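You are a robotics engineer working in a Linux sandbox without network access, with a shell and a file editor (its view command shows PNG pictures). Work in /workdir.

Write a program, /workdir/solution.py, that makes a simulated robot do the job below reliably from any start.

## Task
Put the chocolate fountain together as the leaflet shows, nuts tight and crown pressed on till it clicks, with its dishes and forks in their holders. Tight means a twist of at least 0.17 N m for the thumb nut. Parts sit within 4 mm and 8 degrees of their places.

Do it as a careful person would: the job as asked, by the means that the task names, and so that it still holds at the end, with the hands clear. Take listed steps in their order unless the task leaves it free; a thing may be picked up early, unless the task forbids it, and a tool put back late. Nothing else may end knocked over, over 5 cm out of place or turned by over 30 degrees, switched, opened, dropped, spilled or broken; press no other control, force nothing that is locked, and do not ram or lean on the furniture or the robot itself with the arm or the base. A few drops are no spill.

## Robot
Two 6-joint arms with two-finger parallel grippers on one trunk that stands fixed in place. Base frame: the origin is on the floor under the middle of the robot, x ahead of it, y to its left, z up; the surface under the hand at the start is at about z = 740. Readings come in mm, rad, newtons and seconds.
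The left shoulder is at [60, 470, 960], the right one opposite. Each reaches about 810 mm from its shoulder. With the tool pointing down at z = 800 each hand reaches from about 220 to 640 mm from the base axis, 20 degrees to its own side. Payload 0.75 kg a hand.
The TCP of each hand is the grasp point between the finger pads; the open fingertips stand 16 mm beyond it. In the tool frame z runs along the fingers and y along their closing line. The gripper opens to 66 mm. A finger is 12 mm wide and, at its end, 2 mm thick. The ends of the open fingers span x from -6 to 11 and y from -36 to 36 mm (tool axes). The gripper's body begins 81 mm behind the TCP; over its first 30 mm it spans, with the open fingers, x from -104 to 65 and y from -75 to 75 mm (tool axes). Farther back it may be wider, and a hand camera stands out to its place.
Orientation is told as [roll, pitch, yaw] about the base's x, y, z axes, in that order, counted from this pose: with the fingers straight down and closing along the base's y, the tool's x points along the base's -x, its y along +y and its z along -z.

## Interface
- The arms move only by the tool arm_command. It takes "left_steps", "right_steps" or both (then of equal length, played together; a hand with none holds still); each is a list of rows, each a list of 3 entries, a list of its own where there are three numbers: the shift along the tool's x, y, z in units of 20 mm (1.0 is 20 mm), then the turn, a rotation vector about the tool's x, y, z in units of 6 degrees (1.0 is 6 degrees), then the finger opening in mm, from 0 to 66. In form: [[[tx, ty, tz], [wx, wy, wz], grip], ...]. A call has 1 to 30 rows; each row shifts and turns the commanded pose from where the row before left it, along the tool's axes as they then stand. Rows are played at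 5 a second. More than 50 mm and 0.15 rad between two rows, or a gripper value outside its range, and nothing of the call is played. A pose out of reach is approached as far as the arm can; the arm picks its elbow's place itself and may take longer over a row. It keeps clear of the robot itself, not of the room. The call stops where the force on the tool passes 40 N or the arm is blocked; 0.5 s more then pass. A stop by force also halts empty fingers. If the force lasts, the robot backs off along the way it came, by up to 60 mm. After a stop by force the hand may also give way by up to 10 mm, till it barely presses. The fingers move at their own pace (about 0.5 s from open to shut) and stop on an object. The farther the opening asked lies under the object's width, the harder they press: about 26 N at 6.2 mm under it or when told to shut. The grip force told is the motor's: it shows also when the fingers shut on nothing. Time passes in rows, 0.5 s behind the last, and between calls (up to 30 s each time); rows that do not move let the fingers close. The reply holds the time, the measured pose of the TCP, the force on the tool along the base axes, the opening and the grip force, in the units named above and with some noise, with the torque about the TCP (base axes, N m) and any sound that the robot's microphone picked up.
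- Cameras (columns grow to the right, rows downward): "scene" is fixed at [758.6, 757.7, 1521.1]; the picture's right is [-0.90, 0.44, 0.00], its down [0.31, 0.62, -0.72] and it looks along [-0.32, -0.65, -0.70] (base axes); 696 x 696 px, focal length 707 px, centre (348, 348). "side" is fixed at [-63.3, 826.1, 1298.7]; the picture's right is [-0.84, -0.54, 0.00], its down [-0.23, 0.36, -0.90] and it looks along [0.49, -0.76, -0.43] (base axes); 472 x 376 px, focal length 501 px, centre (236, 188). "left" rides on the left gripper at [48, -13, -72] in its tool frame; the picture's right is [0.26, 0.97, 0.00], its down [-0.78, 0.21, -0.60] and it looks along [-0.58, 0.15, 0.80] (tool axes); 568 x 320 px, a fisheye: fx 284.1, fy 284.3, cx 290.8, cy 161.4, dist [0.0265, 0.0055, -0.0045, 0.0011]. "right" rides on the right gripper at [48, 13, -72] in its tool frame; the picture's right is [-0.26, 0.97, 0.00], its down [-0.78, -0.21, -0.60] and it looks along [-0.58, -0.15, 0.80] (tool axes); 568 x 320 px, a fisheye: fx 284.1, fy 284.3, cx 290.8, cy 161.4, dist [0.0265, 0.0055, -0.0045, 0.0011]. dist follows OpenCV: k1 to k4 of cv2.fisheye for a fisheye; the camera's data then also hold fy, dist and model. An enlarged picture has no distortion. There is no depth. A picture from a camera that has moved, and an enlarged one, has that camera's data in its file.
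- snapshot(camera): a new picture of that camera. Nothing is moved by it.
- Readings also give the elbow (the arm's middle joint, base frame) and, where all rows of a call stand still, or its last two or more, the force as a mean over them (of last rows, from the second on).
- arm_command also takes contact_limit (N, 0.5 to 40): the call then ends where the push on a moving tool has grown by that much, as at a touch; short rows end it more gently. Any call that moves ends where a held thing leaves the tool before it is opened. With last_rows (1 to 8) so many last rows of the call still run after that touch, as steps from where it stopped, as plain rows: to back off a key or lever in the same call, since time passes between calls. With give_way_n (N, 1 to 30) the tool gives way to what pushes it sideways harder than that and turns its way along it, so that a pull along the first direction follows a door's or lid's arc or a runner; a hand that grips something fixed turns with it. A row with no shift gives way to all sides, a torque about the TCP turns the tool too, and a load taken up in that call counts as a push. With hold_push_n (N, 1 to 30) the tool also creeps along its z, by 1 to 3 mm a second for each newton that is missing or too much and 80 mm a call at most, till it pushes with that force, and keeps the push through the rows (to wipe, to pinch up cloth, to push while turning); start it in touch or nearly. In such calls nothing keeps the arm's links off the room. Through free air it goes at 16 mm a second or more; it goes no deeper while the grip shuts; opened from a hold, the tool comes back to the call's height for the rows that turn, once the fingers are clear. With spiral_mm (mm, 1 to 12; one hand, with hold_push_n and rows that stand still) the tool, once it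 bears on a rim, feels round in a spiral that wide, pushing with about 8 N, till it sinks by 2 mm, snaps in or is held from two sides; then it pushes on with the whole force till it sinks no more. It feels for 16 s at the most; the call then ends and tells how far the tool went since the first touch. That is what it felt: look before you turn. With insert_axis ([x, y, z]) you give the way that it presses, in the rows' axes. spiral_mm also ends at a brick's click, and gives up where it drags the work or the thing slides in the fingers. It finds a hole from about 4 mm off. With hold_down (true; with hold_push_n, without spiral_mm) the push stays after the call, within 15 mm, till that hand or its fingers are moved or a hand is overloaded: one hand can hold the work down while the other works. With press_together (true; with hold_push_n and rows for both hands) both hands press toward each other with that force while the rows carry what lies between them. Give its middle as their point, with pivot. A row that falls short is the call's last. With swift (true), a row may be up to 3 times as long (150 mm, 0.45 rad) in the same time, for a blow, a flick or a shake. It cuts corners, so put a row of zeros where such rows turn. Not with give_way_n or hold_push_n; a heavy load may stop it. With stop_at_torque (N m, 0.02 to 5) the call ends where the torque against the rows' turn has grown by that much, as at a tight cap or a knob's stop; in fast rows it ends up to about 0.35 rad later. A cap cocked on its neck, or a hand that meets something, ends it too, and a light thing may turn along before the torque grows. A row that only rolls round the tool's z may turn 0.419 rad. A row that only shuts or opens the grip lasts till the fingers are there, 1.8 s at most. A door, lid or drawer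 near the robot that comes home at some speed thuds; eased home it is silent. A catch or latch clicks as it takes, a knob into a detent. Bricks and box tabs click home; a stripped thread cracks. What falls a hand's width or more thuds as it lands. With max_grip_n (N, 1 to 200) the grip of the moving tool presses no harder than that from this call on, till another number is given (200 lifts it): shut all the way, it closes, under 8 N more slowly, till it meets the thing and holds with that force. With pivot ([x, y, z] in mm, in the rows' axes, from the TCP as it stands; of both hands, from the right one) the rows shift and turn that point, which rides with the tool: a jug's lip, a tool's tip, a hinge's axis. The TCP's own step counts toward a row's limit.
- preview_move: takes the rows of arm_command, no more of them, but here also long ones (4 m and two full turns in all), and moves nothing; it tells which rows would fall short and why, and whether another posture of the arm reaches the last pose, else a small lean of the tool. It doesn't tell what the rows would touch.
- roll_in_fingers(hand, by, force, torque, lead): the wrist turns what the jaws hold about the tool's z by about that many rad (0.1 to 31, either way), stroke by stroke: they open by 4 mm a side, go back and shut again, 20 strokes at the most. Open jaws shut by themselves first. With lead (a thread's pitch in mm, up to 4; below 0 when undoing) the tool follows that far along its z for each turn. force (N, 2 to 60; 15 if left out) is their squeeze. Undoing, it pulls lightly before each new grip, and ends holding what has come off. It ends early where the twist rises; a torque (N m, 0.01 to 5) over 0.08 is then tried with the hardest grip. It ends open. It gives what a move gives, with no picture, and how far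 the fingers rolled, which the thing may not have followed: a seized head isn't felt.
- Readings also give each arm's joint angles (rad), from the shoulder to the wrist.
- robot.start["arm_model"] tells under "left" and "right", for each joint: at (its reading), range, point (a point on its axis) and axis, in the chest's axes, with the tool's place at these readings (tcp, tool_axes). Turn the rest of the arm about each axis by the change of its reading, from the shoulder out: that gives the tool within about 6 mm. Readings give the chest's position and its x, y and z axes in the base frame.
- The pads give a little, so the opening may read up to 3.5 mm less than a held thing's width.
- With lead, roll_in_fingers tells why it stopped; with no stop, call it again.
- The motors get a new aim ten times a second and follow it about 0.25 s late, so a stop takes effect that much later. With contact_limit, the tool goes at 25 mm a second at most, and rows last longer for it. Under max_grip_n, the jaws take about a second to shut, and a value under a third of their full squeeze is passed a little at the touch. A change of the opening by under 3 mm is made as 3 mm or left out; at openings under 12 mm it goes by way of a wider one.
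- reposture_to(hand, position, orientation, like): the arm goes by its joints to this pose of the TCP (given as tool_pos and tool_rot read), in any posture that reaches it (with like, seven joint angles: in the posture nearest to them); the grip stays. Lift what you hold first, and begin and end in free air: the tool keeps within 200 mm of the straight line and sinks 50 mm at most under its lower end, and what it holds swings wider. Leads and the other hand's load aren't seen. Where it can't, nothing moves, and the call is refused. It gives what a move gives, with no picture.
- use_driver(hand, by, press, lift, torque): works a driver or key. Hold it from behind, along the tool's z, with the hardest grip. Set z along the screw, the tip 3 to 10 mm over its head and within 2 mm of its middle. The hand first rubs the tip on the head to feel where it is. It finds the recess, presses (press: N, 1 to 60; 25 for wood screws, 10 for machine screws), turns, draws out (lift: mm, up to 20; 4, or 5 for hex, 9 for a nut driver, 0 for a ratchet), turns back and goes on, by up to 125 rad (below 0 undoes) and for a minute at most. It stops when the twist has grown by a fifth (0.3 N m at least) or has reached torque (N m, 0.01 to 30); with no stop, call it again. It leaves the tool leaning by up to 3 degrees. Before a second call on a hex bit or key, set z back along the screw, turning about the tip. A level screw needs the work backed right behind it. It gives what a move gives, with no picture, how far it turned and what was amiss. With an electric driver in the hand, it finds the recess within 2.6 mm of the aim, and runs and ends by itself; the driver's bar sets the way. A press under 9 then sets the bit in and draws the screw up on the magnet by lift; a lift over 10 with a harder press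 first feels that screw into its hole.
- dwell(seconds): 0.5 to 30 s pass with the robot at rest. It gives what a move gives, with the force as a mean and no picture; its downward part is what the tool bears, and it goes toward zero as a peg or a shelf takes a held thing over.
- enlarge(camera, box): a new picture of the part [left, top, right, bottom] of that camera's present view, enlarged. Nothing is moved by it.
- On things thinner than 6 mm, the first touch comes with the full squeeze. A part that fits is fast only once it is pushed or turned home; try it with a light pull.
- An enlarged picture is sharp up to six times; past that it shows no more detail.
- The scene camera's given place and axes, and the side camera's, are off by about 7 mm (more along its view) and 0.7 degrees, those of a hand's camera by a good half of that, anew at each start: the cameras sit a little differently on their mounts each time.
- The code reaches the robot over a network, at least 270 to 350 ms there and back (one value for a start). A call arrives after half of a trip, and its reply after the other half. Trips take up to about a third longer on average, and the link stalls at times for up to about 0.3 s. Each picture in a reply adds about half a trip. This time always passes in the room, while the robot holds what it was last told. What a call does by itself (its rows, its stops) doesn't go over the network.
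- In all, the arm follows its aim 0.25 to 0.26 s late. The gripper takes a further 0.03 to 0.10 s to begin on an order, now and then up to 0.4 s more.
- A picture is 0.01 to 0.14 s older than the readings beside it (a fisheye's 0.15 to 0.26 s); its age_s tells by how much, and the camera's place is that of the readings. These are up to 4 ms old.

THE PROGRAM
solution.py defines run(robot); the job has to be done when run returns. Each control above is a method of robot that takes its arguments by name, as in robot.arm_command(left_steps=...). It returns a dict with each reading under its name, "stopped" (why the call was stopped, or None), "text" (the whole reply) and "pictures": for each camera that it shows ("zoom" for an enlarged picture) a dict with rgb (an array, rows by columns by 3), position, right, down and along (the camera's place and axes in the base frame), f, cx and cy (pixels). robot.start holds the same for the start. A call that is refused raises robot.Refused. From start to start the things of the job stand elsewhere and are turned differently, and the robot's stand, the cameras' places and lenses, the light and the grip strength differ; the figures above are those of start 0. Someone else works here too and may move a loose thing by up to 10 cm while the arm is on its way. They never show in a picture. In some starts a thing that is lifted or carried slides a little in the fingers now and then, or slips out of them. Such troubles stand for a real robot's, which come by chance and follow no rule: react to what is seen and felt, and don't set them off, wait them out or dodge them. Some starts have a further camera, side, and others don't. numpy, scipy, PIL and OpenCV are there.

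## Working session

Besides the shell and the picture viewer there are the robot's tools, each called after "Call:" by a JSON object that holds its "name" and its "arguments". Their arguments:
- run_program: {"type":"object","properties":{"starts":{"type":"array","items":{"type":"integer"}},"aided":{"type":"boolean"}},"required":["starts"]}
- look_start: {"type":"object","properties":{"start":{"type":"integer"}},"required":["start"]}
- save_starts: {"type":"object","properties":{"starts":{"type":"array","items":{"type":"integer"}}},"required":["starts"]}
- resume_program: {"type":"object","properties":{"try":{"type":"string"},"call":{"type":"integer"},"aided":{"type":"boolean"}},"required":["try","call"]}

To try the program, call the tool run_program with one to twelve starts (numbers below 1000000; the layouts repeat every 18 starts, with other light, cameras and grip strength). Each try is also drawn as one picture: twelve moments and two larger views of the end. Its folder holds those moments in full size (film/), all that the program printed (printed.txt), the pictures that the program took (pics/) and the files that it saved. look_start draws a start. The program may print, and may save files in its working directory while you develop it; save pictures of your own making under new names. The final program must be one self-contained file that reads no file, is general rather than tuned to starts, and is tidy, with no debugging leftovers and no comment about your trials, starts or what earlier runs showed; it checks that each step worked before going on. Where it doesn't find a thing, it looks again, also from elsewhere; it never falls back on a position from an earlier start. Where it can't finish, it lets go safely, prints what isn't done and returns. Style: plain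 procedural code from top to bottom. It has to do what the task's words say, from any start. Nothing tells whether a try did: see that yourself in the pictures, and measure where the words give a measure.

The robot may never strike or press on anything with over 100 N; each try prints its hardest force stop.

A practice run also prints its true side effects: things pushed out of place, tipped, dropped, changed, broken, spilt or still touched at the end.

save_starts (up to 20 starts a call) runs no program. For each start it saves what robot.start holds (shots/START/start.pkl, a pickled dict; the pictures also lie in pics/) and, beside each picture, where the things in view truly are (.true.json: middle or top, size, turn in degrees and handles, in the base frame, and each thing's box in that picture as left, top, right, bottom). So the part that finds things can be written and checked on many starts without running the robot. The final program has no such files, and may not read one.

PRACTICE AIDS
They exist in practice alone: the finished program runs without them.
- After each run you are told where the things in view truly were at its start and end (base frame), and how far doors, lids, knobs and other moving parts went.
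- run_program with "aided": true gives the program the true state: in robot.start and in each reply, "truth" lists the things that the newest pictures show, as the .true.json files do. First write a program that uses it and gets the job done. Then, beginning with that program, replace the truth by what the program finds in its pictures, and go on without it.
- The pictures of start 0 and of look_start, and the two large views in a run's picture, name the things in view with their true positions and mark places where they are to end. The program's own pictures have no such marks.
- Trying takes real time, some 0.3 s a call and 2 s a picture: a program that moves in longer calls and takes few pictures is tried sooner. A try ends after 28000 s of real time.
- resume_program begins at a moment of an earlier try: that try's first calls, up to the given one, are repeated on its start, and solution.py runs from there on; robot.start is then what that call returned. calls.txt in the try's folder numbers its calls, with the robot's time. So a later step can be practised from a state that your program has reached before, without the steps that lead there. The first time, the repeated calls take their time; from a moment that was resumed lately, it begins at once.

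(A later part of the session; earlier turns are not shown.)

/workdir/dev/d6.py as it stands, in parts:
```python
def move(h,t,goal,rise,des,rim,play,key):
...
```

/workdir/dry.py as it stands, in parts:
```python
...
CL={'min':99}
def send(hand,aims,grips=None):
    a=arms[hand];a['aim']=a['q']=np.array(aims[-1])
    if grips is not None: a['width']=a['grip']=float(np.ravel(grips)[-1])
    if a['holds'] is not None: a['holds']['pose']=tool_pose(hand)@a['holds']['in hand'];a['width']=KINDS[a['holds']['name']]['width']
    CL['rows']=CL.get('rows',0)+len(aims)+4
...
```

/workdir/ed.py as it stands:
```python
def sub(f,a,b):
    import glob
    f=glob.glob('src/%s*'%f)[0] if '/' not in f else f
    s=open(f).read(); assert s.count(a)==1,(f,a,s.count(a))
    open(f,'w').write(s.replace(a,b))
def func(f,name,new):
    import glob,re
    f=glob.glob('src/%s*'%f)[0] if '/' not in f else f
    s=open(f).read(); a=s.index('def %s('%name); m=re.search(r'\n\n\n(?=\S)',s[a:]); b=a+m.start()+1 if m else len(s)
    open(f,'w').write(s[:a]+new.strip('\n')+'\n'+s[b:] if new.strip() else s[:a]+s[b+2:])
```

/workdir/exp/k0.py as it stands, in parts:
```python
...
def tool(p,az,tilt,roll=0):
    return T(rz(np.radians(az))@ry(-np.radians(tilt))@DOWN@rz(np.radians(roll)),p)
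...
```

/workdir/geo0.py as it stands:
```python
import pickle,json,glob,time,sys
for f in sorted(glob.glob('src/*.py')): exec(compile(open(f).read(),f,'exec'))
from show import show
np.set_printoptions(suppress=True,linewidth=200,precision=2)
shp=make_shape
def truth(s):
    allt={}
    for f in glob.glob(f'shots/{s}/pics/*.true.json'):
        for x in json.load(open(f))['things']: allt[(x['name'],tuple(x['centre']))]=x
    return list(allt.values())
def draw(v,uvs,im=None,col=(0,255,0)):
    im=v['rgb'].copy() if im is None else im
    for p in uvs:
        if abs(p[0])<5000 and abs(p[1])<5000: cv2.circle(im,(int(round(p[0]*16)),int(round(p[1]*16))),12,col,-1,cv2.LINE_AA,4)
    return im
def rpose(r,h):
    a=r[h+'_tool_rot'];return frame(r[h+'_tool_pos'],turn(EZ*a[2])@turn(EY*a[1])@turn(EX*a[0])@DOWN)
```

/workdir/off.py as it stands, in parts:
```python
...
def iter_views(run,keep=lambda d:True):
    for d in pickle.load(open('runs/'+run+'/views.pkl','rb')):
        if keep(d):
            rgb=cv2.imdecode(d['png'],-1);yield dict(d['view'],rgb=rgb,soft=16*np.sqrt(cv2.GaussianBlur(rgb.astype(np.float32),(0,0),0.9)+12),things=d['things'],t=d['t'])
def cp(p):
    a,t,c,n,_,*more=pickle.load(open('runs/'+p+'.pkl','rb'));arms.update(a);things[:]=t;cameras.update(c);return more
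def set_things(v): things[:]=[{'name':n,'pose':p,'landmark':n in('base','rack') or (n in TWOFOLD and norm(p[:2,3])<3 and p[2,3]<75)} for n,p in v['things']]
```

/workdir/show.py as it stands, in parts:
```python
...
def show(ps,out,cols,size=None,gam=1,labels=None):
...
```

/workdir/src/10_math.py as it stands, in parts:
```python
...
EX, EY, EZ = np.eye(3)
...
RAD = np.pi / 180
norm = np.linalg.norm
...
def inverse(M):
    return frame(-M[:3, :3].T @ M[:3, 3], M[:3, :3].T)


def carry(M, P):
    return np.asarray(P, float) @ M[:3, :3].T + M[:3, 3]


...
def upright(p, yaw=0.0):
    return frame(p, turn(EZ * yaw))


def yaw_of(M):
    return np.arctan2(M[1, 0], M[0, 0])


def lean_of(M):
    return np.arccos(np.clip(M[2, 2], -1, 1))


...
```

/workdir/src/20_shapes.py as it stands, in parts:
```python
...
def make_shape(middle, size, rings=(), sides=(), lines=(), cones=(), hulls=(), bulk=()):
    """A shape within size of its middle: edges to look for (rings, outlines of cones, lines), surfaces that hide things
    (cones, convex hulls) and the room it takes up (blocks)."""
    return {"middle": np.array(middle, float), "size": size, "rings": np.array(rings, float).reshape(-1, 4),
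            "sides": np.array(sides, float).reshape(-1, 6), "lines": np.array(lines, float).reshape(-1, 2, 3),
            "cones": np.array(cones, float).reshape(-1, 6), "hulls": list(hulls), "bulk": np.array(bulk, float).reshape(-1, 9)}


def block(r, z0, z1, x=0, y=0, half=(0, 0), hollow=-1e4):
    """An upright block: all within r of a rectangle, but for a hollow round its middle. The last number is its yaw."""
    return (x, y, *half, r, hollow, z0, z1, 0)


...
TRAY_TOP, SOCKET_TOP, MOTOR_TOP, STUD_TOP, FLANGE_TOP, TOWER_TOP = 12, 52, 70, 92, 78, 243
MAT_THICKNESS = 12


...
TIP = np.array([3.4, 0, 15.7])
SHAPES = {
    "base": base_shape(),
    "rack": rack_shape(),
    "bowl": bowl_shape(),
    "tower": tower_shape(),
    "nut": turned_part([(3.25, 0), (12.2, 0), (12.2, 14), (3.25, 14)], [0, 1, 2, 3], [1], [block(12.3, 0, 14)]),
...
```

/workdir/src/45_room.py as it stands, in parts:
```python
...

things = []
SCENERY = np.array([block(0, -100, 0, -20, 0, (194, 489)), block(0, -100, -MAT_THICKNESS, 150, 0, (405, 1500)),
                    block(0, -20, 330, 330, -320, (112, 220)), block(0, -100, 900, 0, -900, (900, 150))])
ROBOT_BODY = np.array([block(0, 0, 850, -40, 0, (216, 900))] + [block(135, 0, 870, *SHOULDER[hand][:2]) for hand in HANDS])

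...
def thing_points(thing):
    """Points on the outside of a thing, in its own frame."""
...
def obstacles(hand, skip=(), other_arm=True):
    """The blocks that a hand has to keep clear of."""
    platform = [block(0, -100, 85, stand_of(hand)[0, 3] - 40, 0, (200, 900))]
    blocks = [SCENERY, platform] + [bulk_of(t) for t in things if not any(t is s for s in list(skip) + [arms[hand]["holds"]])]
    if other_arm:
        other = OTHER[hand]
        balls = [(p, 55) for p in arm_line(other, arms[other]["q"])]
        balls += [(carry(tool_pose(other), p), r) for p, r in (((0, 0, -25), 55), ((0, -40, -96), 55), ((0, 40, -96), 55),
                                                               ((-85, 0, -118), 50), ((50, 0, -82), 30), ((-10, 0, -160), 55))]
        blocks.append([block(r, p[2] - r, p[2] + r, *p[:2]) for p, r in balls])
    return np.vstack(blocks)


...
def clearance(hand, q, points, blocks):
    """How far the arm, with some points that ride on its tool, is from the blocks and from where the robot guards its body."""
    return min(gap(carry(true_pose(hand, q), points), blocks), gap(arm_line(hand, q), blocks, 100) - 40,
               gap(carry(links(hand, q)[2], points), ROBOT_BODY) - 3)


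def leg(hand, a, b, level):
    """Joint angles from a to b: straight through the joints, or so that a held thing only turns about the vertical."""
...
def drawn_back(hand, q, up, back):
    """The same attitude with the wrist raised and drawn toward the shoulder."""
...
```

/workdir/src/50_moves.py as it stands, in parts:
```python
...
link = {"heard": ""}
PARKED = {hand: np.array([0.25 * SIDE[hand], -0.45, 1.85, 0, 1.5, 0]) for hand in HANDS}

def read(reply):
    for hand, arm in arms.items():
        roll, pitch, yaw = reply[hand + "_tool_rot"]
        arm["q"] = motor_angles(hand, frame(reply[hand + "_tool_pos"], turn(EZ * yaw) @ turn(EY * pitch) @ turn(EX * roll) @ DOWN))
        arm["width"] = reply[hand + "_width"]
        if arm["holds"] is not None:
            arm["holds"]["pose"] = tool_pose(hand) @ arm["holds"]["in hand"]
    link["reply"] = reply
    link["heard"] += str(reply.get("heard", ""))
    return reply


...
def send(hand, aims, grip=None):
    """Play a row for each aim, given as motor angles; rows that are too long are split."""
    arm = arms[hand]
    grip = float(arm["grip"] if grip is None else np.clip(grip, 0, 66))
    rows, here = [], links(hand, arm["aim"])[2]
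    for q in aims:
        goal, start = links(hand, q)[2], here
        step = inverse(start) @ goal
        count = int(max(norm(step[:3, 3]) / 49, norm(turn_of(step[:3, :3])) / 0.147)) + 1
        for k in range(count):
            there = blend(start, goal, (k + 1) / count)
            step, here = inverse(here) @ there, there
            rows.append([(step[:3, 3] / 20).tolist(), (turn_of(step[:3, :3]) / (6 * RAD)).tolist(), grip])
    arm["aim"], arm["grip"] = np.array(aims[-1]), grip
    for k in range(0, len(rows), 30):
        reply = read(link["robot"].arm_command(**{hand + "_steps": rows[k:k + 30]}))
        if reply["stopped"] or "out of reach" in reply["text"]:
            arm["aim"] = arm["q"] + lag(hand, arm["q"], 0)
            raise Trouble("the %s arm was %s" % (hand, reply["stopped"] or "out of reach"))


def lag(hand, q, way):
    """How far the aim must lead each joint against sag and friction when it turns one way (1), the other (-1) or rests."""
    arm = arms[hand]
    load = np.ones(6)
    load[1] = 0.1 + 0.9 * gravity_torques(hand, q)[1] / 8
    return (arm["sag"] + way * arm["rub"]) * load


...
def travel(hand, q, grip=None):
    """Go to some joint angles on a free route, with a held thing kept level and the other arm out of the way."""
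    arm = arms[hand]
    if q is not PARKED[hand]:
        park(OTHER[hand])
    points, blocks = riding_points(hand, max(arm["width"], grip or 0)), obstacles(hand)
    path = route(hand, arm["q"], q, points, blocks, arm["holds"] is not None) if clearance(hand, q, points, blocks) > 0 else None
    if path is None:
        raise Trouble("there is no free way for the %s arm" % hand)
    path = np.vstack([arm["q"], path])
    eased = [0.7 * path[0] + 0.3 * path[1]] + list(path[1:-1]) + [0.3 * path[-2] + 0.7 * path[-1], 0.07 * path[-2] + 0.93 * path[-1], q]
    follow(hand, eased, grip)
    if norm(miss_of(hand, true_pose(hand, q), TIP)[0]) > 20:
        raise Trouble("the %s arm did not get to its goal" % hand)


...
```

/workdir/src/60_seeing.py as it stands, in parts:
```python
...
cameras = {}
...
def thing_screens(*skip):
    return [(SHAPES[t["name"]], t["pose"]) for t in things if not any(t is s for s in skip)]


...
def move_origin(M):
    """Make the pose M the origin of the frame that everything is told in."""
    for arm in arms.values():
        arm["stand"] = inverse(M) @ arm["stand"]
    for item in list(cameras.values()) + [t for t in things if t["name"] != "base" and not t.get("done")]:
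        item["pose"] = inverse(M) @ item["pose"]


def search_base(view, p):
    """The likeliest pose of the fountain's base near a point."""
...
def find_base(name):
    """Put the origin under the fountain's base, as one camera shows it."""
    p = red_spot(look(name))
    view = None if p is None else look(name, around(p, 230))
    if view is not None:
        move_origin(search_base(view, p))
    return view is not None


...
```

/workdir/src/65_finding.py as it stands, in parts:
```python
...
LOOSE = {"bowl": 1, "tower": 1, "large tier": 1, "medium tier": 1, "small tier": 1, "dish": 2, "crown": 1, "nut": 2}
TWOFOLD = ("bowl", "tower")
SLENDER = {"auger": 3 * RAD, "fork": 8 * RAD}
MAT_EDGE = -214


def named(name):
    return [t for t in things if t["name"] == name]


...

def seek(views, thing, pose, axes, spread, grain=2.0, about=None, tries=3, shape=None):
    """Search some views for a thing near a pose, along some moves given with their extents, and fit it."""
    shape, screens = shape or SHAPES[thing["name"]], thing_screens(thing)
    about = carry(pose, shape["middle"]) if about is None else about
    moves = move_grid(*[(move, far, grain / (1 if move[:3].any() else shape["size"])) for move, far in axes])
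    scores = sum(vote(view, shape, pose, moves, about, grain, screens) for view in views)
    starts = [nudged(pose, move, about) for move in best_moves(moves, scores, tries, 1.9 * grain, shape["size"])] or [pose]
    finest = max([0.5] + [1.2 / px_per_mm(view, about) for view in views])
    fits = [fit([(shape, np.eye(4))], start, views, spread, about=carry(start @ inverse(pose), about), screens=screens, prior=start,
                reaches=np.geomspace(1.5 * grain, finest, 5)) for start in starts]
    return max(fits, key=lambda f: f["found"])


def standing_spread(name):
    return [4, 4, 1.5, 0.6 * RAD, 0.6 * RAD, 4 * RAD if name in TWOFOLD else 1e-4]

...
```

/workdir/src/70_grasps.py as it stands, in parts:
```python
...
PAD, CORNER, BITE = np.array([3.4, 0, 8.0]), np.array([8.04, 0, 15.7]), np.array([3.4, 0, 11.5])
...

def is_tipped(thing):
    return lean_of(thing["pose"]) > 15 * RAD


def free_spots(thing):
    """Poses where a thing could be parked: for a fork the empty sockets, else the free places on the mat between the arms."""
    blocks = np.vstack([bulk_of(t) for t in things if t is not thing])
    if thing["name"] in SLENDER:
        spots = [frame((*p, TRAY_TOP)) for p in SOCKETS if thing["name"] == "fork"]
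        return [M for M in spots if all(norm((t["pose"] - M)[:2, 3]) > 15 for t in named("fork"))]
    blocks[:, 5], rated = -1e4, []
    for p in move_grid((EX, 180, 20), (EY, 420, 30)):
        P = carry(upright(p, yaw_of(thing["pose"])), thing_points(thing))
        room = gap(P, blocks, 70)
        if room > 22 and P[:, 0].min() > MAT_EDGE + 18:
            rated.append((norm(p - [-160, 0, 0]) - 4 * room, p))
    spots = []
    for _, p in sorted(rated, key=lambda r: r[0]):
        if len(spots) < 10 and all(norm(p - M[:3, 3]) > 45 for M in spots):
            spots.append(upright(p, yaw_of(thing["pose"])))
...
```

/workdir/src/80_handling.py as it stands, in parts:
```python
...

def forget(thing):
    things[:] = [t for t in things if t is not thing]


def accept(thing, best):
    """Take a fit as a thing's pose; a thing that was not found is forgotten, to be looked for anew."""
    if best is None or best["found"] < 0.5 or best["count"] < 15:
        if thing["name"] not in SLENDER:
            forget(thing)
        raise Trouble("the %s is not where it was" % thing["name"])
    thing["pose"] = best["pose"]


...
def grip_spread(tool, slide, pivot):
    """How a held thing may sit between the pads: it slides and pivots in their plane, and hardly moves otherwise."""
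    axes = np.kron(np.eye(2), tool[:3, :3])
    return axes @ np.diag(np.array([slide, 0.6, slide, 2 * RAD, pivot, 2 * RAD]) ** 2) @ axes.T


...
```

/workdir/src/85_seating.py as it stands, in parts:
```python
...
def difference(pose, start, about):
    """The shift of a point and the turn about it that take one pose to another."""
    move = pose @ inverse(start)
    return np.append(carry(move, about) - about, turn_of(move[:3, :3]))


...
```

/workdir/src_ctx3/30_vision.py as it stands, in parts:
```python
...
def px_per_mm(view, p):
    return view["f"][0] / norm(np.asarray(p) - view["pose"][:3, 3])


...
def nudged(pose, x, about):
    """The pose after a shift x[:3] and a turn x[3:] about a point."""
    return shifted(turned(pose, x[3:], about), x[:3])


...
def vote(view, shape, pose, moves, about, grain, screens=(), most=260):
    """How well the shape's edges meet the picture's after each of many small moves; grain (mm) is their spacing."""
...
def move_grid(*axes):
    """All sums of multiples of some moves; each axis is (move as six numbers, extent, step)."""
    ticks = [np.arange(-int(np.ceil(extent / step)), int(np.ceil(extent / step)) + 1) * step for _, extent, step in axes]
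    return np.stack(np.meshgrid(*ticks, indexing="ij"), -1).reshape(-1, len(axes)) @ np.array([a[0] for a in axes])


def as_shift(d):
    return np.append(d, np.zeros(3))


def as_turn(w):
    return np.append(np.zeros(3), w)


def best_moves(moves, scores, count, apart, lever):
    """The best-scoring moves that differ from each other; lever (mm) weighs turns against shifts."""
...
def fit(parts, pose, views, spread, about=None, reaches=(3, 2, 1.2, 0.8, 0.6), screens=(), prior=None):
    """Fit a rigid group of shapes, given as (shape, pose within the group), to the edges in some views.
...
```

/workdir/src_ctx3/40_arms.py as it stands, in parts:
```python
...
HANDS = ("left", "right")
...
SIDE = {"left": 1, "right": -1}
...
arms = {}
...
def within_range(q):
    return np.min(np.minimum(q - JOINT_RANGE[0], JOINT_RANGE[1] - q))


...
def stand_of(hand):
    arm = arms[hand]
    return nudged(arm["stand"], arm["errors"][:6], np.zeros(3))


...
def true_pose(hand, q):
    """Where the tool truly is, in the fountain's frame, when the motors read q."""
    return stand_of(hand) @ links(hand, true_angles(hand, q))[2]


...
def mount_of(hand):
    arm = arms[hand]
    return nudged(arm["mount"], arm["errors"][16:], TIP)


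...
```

```bash
cd /workdir && python3 - <<'E'
exec(open('off.py').read())
ims=[];lab=[]
for s in range(18):
    st=pickle.load(open(f'shots/{s}/start.pkl','rb'))
    p=st['pictures']
    print(s,np.round(p['scene']['position']),np.round(p['side']['position']) if 'side' in p else None,[x['centre'][:2] for x in truth(s) if x['name']=='fountain base'])
    if s in (1,3,17,5,9,14): ims.append(p['scene']['rgb']);lab.append(str(s))
show(ims,'pics/m1.png',3,440,1,lab)
for s in (105,65,24): cp('037_start%d/cp_trouble'%s);print(s,arms['left']['width'],arms['left']['grip'])
E
```

```text
0 [ 759.  758. 1521.] [ -63.  826. 1299.] [[515.0, 30.0]]
1 [ -57.  705. 1979.] [-125. 1149. 1350.] [[515.0, 30.0]]
2 [ 909.  521. 1690.] [-665. 1308. 1426.] [[515.0, 30.0]]
3 [ 869. -463. 1688.] [ -34.  854. 1259.] [[515.0, 30.0]]
4 [ 947.  624. 1620.] [ -14.  904. 1314.] [[515.0, 30.0]]
5 [ 824.  545. 1580.] [ 194. -380. 1878.] [[465.0, -20.0]]
6 [ 712.  633. 1706.] [ -31.  881. 1203.] [[515.0, 30.0]]
7 [ 852.  592. 1620.] [ -25. 1203. 1373.] [[515.0, 30.0]]
8 [ 502.  781. 1563.] [-423. 1391. 1550.] [[515.0, 30.0]]
9 [  16.  495. 1710.] [ 193. 1192. 1488.] [[515.0, -20.0]]
10 [ 741.  707. 1546.] [   6.  820. 1276.] [[515.0, 30.0]]
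11 [ 836.  659. 1641.] [   2.  892. 1292.] [[515.0, 30.0]]
12 [ 252.  643. 1699.] [ 242. 1268. 1379.] [[515.0, 30.0]]
13 [ 902.  743. 1467.] [ -62.  843. 1230.] [[515.0, 30.0]]
14 [ 946.  816. 1845.] [ -15.  -11. 2223.] [[515.0, -20.0]]
15 [ 877.  836. 1440.] [  54.  230. 2269.] [[515.0, 30.0]]
16 [ 777.  593. 1653.] [ 205. -178. 1946.] [[515.0, -20.0]]
17 [ 860. -478. 1716.] [   5.  -69. 2228.] [[515.0, 30.0]]
105 66.1 66.0
65 66.0 66.0Traceback (most recent call last):
  File "<stdin>", line 9, in <module>
  File "<string>", line 31, in cp
FileNotFoundError: [Errno 2] No such file or directory: 'runs/037_start24/cp_trouble.pkl'
```

View /workdir/pics/m1.png

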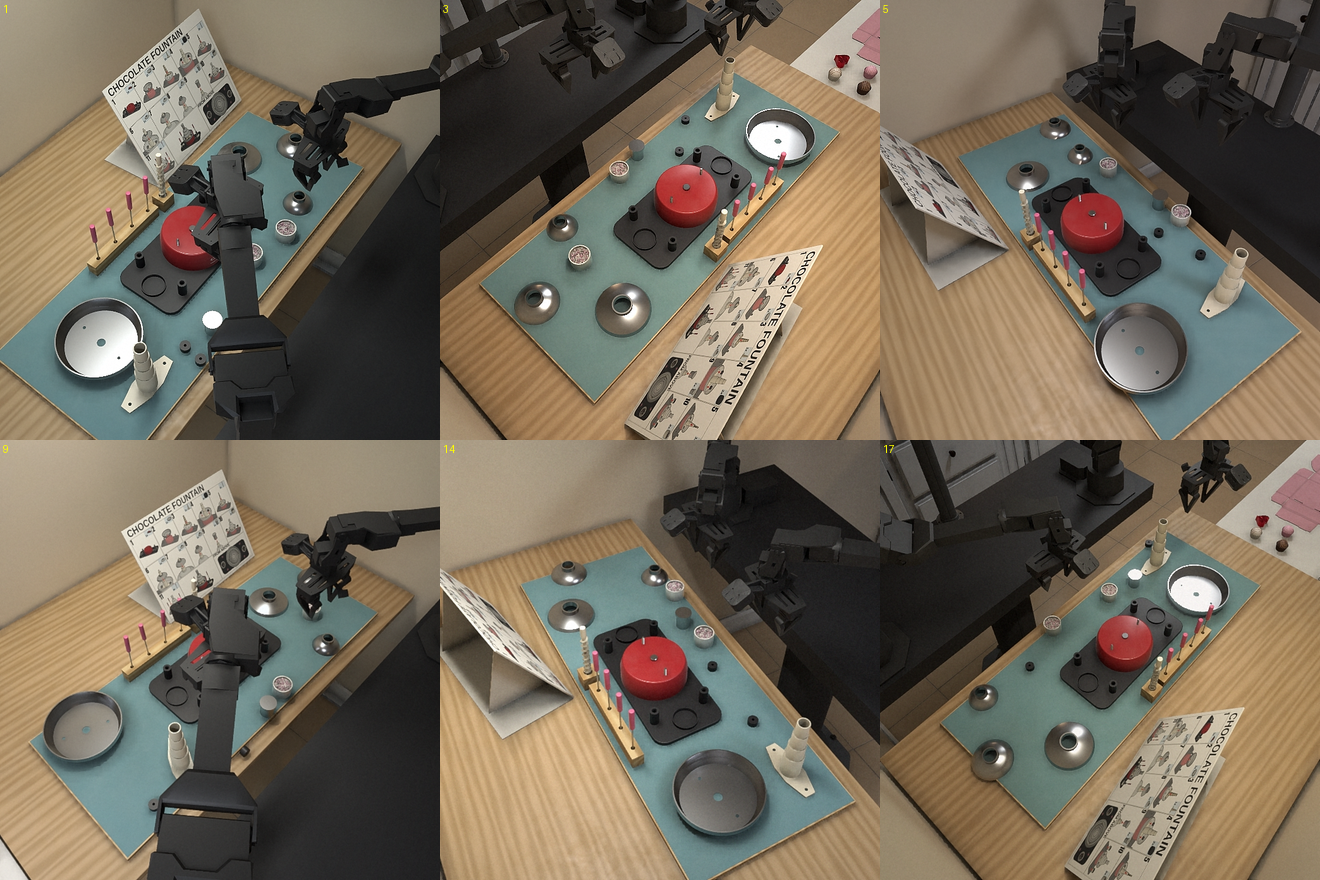

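```bash
cd /workdir && grep -v "stops so far" runs/037_start58/printed.txt | grep -B32 -m1 "TROUBLE the fork" | cut -c1-150; echo; grep -v "stops so far" runs/037_start97/printed.txt | grep -B22 -m1 "TROUBLE the left arm did not" | cut -c1-150
```

```text
[1818] MEASURED fork [ 0.59  1.56 44.91] [0.75 0.13] True
[1828] peck aim [0. 0.] hover [-0.42 -0.53 45.91] got [ 3.68 -3.17 41.75] [ 2.8 -6.1  4.4]
[1832] peck aim [0. 0.] hover [-0.07  1.04 45.19] got [ 4.51 -2.83 41.63] [ 2.  -3.6  4.5]
[1836] peck aim [0. 0.] hover [ 0.15 -0.58 46.02] got [ 4.56 -3.48 41.15] [ 2.  -2.8  3.5]
[1838] held fork left o278 0.43 n84 [ -70.63 -126.42   67.28] lean [1.45 2.15] yaw -34.60
[1838] held fork left o279 0.48 n81 [ -99.28 -101.17   75.45] lean [ 16.27 -11.19] yaw -33.43
[1838] swing fork scene o280 0.18 n111 [ -80.36 -117.17   69.91] lean [ 8.43 -4.76] yaw -33.77
[1846] swing fork side o281 0.42 n67 [-110.69  241.34  109.39] lean [-8.01 -5.36] yaw 39.55
[1860] swing fork side o282 0.00 n0 [-168.31   91.3   109.73] lean [-0.81 -0.03] yaw -129.87
[1880] held fork left o283 0.73 n77 [ -62.14 -121.26   56.97] lean [-0.17 -1.17] yaw -25.21
[1880] swing fork scene o284 0.28 n126 [ -46.22 -127.45   57.53] lean [-6.13  2.29] yaw -25.46
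[1880] swing fork side o285 0.28 n126 [ -46.22 -127.45   57.53] lean [-6.13  2.29] yaw -25.46
[1880] measure fork scene o286 0.16 n76 [ -61.59 -122.59   57.98] lean [-0.16 -1.39] yaw -25.21
[1880]   scene fails left 0.0 0
[1880] measure fork side o288 0.14 n44 [ -62.63 -122.17   59.25] lean [-0.16 -1.25] yaw -25.21
[1880] MEASURED fork [ 1.74  2.87 45.03] [-0.21 -1.2 ] True
[1887] swing fork scene o289 0.28 n126 [ -48.72 -129.49   58.47] lean [-5.48  3.05] yaw -25.07
[1887] swing fork side o290 0.28 n126 [ -48.72 -129.49   58.47] lean [-5.48  3.05] yaw -25.07
[1887] measure fork scene o291 0.12 n75 [ -62.55 -125.07   58.24] lean [ 0.09 -0.13] yaw -24.97
[1887]   scene fails left 0.0 0
[1887] measure fork side o293 0.11 n42 [ -63.86 -124.81   58.92] lean [-0.13 -0.12] yaw -24.97
[1887] MEASURED fork [ 0.5  -0.41 46.01] [-0.05 -0.07] True
[1893] peck aim [0. 0.] hover [ 0.5  -0.41 46.01] got [ 0.92 -0.61 33.6 ] [ 2.6 -5.3 -0.7]
[1896] swing fork scene o294 0.29 n82 [ -42.62 -135.43   14.65] lean [-7.95  4.93] yaw -24.99
[1896] swing fork side o295 0.29 n82 [ -42.62 -135.43   14.65] lean [-7.95  4.93] yaw -24.99
[1896] measure fork scene o296 0.16 n40 [ -64.01 -127.25   13.  ] lean [-0.07  0.29] yaw -24.94
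[1896] measure fork side o298 0.07 n41 [ -63.78 -127.26   14.04] lean [-0.1   0.39] yaw -24.94
[1896] MEASURED fork [-0.31 -2.4   0.94] [-0.3   0.37] True
[1904] PLAN fork right direct 1.1 [ -64.31 -126.4    12.94] [  64. -124.   12.]
[1920] lean fork scene o299 0.11 n71 [ -67.5  -128.99   13.42] lean [9.47 7.81] yaw -27.73
[1920] lean fork side o300 0.11 n71 [ -67.5  -128.99   13.42] lean [9.47 7.81] yaw -27.73
[1927] close fork right o301 0.22 n95 [ -62.66 -126.14   13.06] lean [-5.98  0.04] yaw -25.63
[1927] TROUBLE the fork is not where it was

[2059] held fork left o424 0.92 n89 [ -59.25 -130.5    52.02] lean [-0.32  1.07] yaw -37.71
[2063] held fork left o425 0.90 n93 [ -67.36 -121.95   62.19] lean [ 0.42 -0.38] yaw -39.80
[2063] swing fork scene o426 0.74 n81 [ -71.2  -123.85   62.11] lean [ 0.57 -0.61] yaw -39.80
[2063] swing fork side o427 0.74 n81 [ -71.2  -123.85   62.11] lean [ 0.57 -0.61] yaw -39.80
[2063]   scene fails left 0.25169128974899746 106
[2063] measure fork left o429 0.38 n75 [ -71.51 -123.86   62.12] lean [ 0.67 -0.33] yaw -39.80
[2063] measure fork side o430 0.00 n0 [ -72.85 -122.79   62.14] lean [ 0.31 -0.44] yaw -39.80
[2063] MEASURED fork [-7.36  1.23 48.  ] [ 0.44 -0.52] True
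[2070] swing fork scene o431 0.87 n85 [ -70.19 -115.98   52.96] lean [ 2.62 -1.79] yaw -39.58
[2070] swing fork side o432 0.87 n85 [ -70.19 -115.98   52.96] lean [ 2.62 -1.79] yaw -39.58
[2070]   scene fails left 0.2896849416802739 120
[2070] MEASURED fork [-6.49  7.73 40.85] [ 2.78 -1.57] True
[2080] peck aim [0. 0.] hover [-0.85  0.02 42.94] got [ 3.74 -4.63 38.81] [ 2.8 -6.5  8.6]
[2085] peck aim [0. 0.] hover [ 0.29 -0.77 44.56] got [ 5.71 -3.9  38.11] [ 3.3 -5.7  7.3]
[2089] peck aim [0. 0.] hover [-0.45  0.13 44.23] got [ 4.75 -3.5  37.79] [ 4.8 -7.1  6.2]
[2091] held fork left o436 0.37 n84 [ -66.34 -122.59   71.24] lean [0.12 0.75] yaw -39.99
[2091] held fork left o437 0.59 n85 [ -51.69 -122.34   72.25] lean [-7.26  1.45] yaw -40.24
[2091] swing fork scene o438 0.41 n80 [ -70.86 -107.01   74.48] lean [ 2.17 -5.27] yaw -40.10
[2091] swing fork side o439 0.41 n80 [ -70.86 -107.01   74.48] lean [ 2.17 -5.27] yaw -40.10
[2100] swing fork scene o440 0.30 n87 [-145.33  224.09  111.47] lean [7.14 2.66] yaw 14.47
[2106] swing fork scene o441 0.38 n130 [-185.95  103.67  106.91] lean [ 7.23 -5.94] yaw -40.13
[2106] swing fork side o442 0.38 n130 [-185.95  103.67  106.91] lean [ 7.23 -5.94] yaw -40.13
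[2123] TROUBLE the left arm did not get to its goal
```

```bash
cd /workdir && cp -r src src_ctx7
cat > e1.py <<'E'
from ed import *
# room
sub('45','''SCENERY = np.array([block(0, -100, 0, -20, 0, (194, 489)), block(0, -100, -MAT_THICKNESS, 150, 0, (405, 1500)),
                    block(0, -20, 330, 330, -320, (112, 220)), block(0, -100, 900, 0, -900, (900, 150))])
''','''room = {"name": "room", "pose": np.eye(4)}
''')
sub('20','''SHAPES = {
''','''SHAPES = {
    "room": make_shape((0, 0, 0), 0, bulk=[block(0, -100, 0, -20, 0, (194, 489)), block(0, -100, -MAT_THICKNESS, 150, 0, (405, 1500)),
                                           block(0, -20, 330, 330, -320, (112, 220)), block(0, -100, 900, 0, -795, (900, 150))]),
''')
sub('45','''    platform = [block(0, -100, 85, stand_of(hand)[0, 3] - 40, 0, (200, 900))]
    blocks = [SCENERY, platform] + [bulk_of(t) for t in things if not any(t is s for s in list(skip) + [arms[hand]["holds"]])]
''','''    platform = (*block(0, -100, 85, *carry(stand_of(hand), -40 * EX)[:2], (200, 900))[:8], yaw_of(stand_of(hand)))
    blocks = [[platform]] + [bulk_of(t) for t in [room] + things if not any(t is s for s in list(skip) + [arms[hand]["holds"]])]
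''')
sub('60','''    for arm in arms.values():
        arm["stand"] = inverse(M) @ arm["stand"]
    for item in list(cameras.values()) + [t for t in things if t["name"] != "base" and not t.get("done")]:
''','''    for hand, arm in arms.items():
        arm["stand"] = inverse(M) @ stand_of(hand)
        arm["errors"][:6] = 0
    for item in [room, *cameras.values()] + [t for t in things if t["name"] != "base" and not t.get("done")]:
''')
sub('60','''        move_origin(search_base(view, p))
''','''        move_origin(search_base(view, p))
        room["pose"] = np.eye(4)
''')
sub('50','''PARKED = {hand: np.array([0.25 * SIDE[hand], -0.45, 1.85, 0, 1.5, 0]) for hand in HANDS}''',
 '''PARKED = {hand: np.array([waist, -0.45, 1.85, 0, 1.5, 0]) for hand, waist in (("left", 0.25), ("right", -0.05))}''')
# tipped things as obstacles
func('45','bulk_of','''
def is_tipped(thing):
    return lean_of(thing["pose"]) > (12 if thing["name"] in SLENDER else 4) * RAD


def bulk_of(thing, pose=None):
    """The blocks that a thing fills; for a tipped thing one box round it."""
    pose = thing["pose"] if pose is None else pose
    if is_tipped(dict(thing, pose=pose)):
        along = upright((0, 0, 0), np.arctan2(pose[1, 2], pose[0, 2]))
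        P = carry(inverse(along) @ pose, thing_points(thing))
        low, high = P.min(0), P.max(0)
        return np.array([(*block(0, low[2], high[2], *carry(along, (low + high) / 2)[:2], (high - low)[:2] / 2)[:8], yaw_of(along))])
    bulk = SHAPES[thing["name"]]["bulk"].copy()
    middles = carry(pose, np.column_stack([bulk[:, :2], bulk[:, 7]]))
    bulk[:, :2], bulk[:, 8] = middles[:, :2], yaw_of(pose)
    bulk[:, 6:8] += middles[:, 2:] - bulk[:, 7:8]
    return bulk
''')
func('70','is_tipped','')
sub('65','''TWOFOLD = ("bowl", "tower")
SLENDER = {"auger": 3 * RAD, "fork": 8 * RAD}
MAT_EDGE = -214
''','')
sub('20','MAT_THICKNESS = 12\n','''MAT_THICKNESS, MAT_EDGE = 12, -214
TWOFOLD = ("bowl", "tower")
SLENDER = {"auger": 3 * RAD, "fork": 8 * RAD}
''')
# routes
func('45','route','''
def route(hand, start, goal, points, blocks, load):
    """A path of joint angles that keeps clear of the blocks, or None. A load, given by its middle, stays low and over the table."""
    ends = [(true_pose(hand, q)[:3, 3], clearance(hand, q, points, blocks) - 3) for q in (start, goal)]
    known = {}

    def free(q):
        p = true_pose(hand, q)[:3, 3]
        return clearance(hand, q, points, blocks) > min([28] + [space + 0.15 * norm(p - end) for end, space in ends])

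    def clear_leg(a, b):
        key = a.tobytes() + b.tobytes()
        if key not in known:
            path = leg(hand, a, b, load is not None)
            known[key] = path if path is not None and all(free(q) for q in path[::-1]) else None
        return known[key]

    def ways_out(q):
        detours = [drawn_back(hand, q, up, back) for up in (0, 40, 80, 150, 260) for back in (0, 60, 120, 200) if up or back]
        return [q] + [d for d in detours if within_range(d) > -0.05]

    def risk(q):
        x, y, z = carry(true_pose(hand, q), load)
        return z / 150 + (max(MAT_EDGE + 45 - x, 0) + max(abs(y) - 440, 0)) / 20

    def cost(stops):
        length = sum(norm((b - a) * [2, 2, 1.5, 0.5, 0.7, 0.4]) for a, b in zip(stops, stops[1:]))
        return length + (0 if load is None else risk(stops[1]) + risk(stops[2]))

    for stops in sorted(([start, a, b, goal] for a, b in itertools.product(ways_out(start), ways_out(goal))), key=cost):
        legs = [(a, b) for a, b in zip(stops, stops[1:]) if a is not b]
        if all(clear_leg(*pair) is not None for pair in legs[:1] + legs[:0:-1]):
            return np.vstack([clear_leg(*pair) for pair in legs])
    return None
''')
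sub('50','''    path = route(hand, arm["q"], q, points, blocks, arm["holds"] is not None) if''','''    load = None if arm["holds"] is None else carry(arm["holds"]["in hand"], SHAPES[arm["holds"]["name"]]["middle"])
    path = route(hand, arm["q"], q, points, blocks, load) if''')
# loss
sub('50','''            arm["aim"] = arm["q"] + lag(hand, arm["q"], 0)
''','''            arm["aim"] = arm["q"] + lag(hand, arm["q"], 0)
            if "left the tool" in reply["text"] and arm["holds"] is not None:
                lose(hand)
''')
sub('50','''def send(hand''','''def forget(thing):
    """Strike a thing off, to be looked for anew, first where it was last."""
    things[:] = [t for t in things if t is not thing]
    last_seen[thing["name"]] = carry(thing["pose"], SHAPES[thing["name"]]["middle"])


def lose(hand):
    forget(arms[hand]["holds"])
    arms[hand]["holds"] = None


def send(hand''')
sub('45','things = []\n','things, last_seen = [], {}\n')
func('80','forget','')
# seek with exact coarse turns
func('65','seek','''
def seek(views, thing, pose, axes, spread, grain=2.0, about=None, tries=3, shape=None):
    """Search some views for a thing near a pose, along some moves given with their extents, and fit it."""
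    shape, screens = shape or SHAPES[thing["name"]], thing_screens(thing)
    about = carry(pose, shape["middle"]) if about is None else about
    small = [(move, far if move[:3].any() else min(far, 9 * RAD)) for move, far in axes]
    fine = move_grid(*[(move, far, grain / (1 if move[:3].any() else shape["size"])) for move, far in small])
    coarse = move_grid(*[(move, far - near, 16 * RAD) for (move, far), (_, near) in zip(axes, small)])
    scores = np.concatenate([sum(vote(view, shape, nudged(pose, c, about), fine, about, grain, screens) for view in views) for c in coarse])
    moves = best_moves((coarse[:, None] + fine).reshape(-1, 6), scores, tries, 1.9 * grain, shape["size"])
    finest = max([0.5] + [1.2 / px_per_mm(view, about) for view in views])
    fits = [fit([(shape, np.eye(4))], start, views, spread, about=carry(start @ inverse(pose), about), screens=screens, prior=start,
                reaches=np.geomspace(1.5 * grain, finest, 5)) for start in [nudged(pose, move, about) for move in moves] or [pose]]
    return max(fits, key=lambda f: f["found"])
''')
E
python3 e1.py; cat > t34.py <<'E'
exec(open('off.py').read())
cp('037_start24/cp_cal')
for v in iter_views('037_start24',lambda d:d['name']=='left' and 115<d['t']<126):
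    set_things(v);th=named('bowl')[0];tool=v['pose']@inverse(mount_of('left'))
    for slide,droop,g in((4,6,2),(12,16,3)):
        t0=time.time()
        axes=[(as_turn(tool[:3,0]),droop*RAD),(as_turn(tool[:3,2]),6*RAD),(as_shift(tool[:3,2]),slide),(as_turn(tool[:3,1]),(10 if g==2 else 24)*RAD)]
        b=seek([v],th,th['pose'],axes,grip_spread(tool,2,4*RAD),g,carry(tool,PAD),3 if g==2 else 6)
        print(v['t'],'%.2f'%b['found'],b['count'],difference(inverse(tool)@b['pose'],inverse(tool)@th['pose'],PAD)/[1,1,1,RAD,RAD,RAD],'%.1fs'%(time.time()-t0))
E
python3 t34.py
```

```text
116.2 0.26 100 [ 0.05  0.34 -4.32 -6.92  7.28 -2.66] 0.4s
116.2 0.63 138 [ 0.45  0.39  2.71  9.9   0.44 -3.3 ] 0.5s
121.6 0.37 129 [-1.05  0.18  3.63  7.31  1.46 -3.71] 0.2s
121.6 0.80 137 [ 1.07  0.48  3.72  8.6  -0.03 -1.97] 0.4s
125.2 0.31 155 [ 0.35 -0.05  4.29  7.24  0.27 -2.88] 0.2s
125.2 0.80 159 [ 0.03  0.73  0.25 10.09  0.63 -2.85] 0.5s
```

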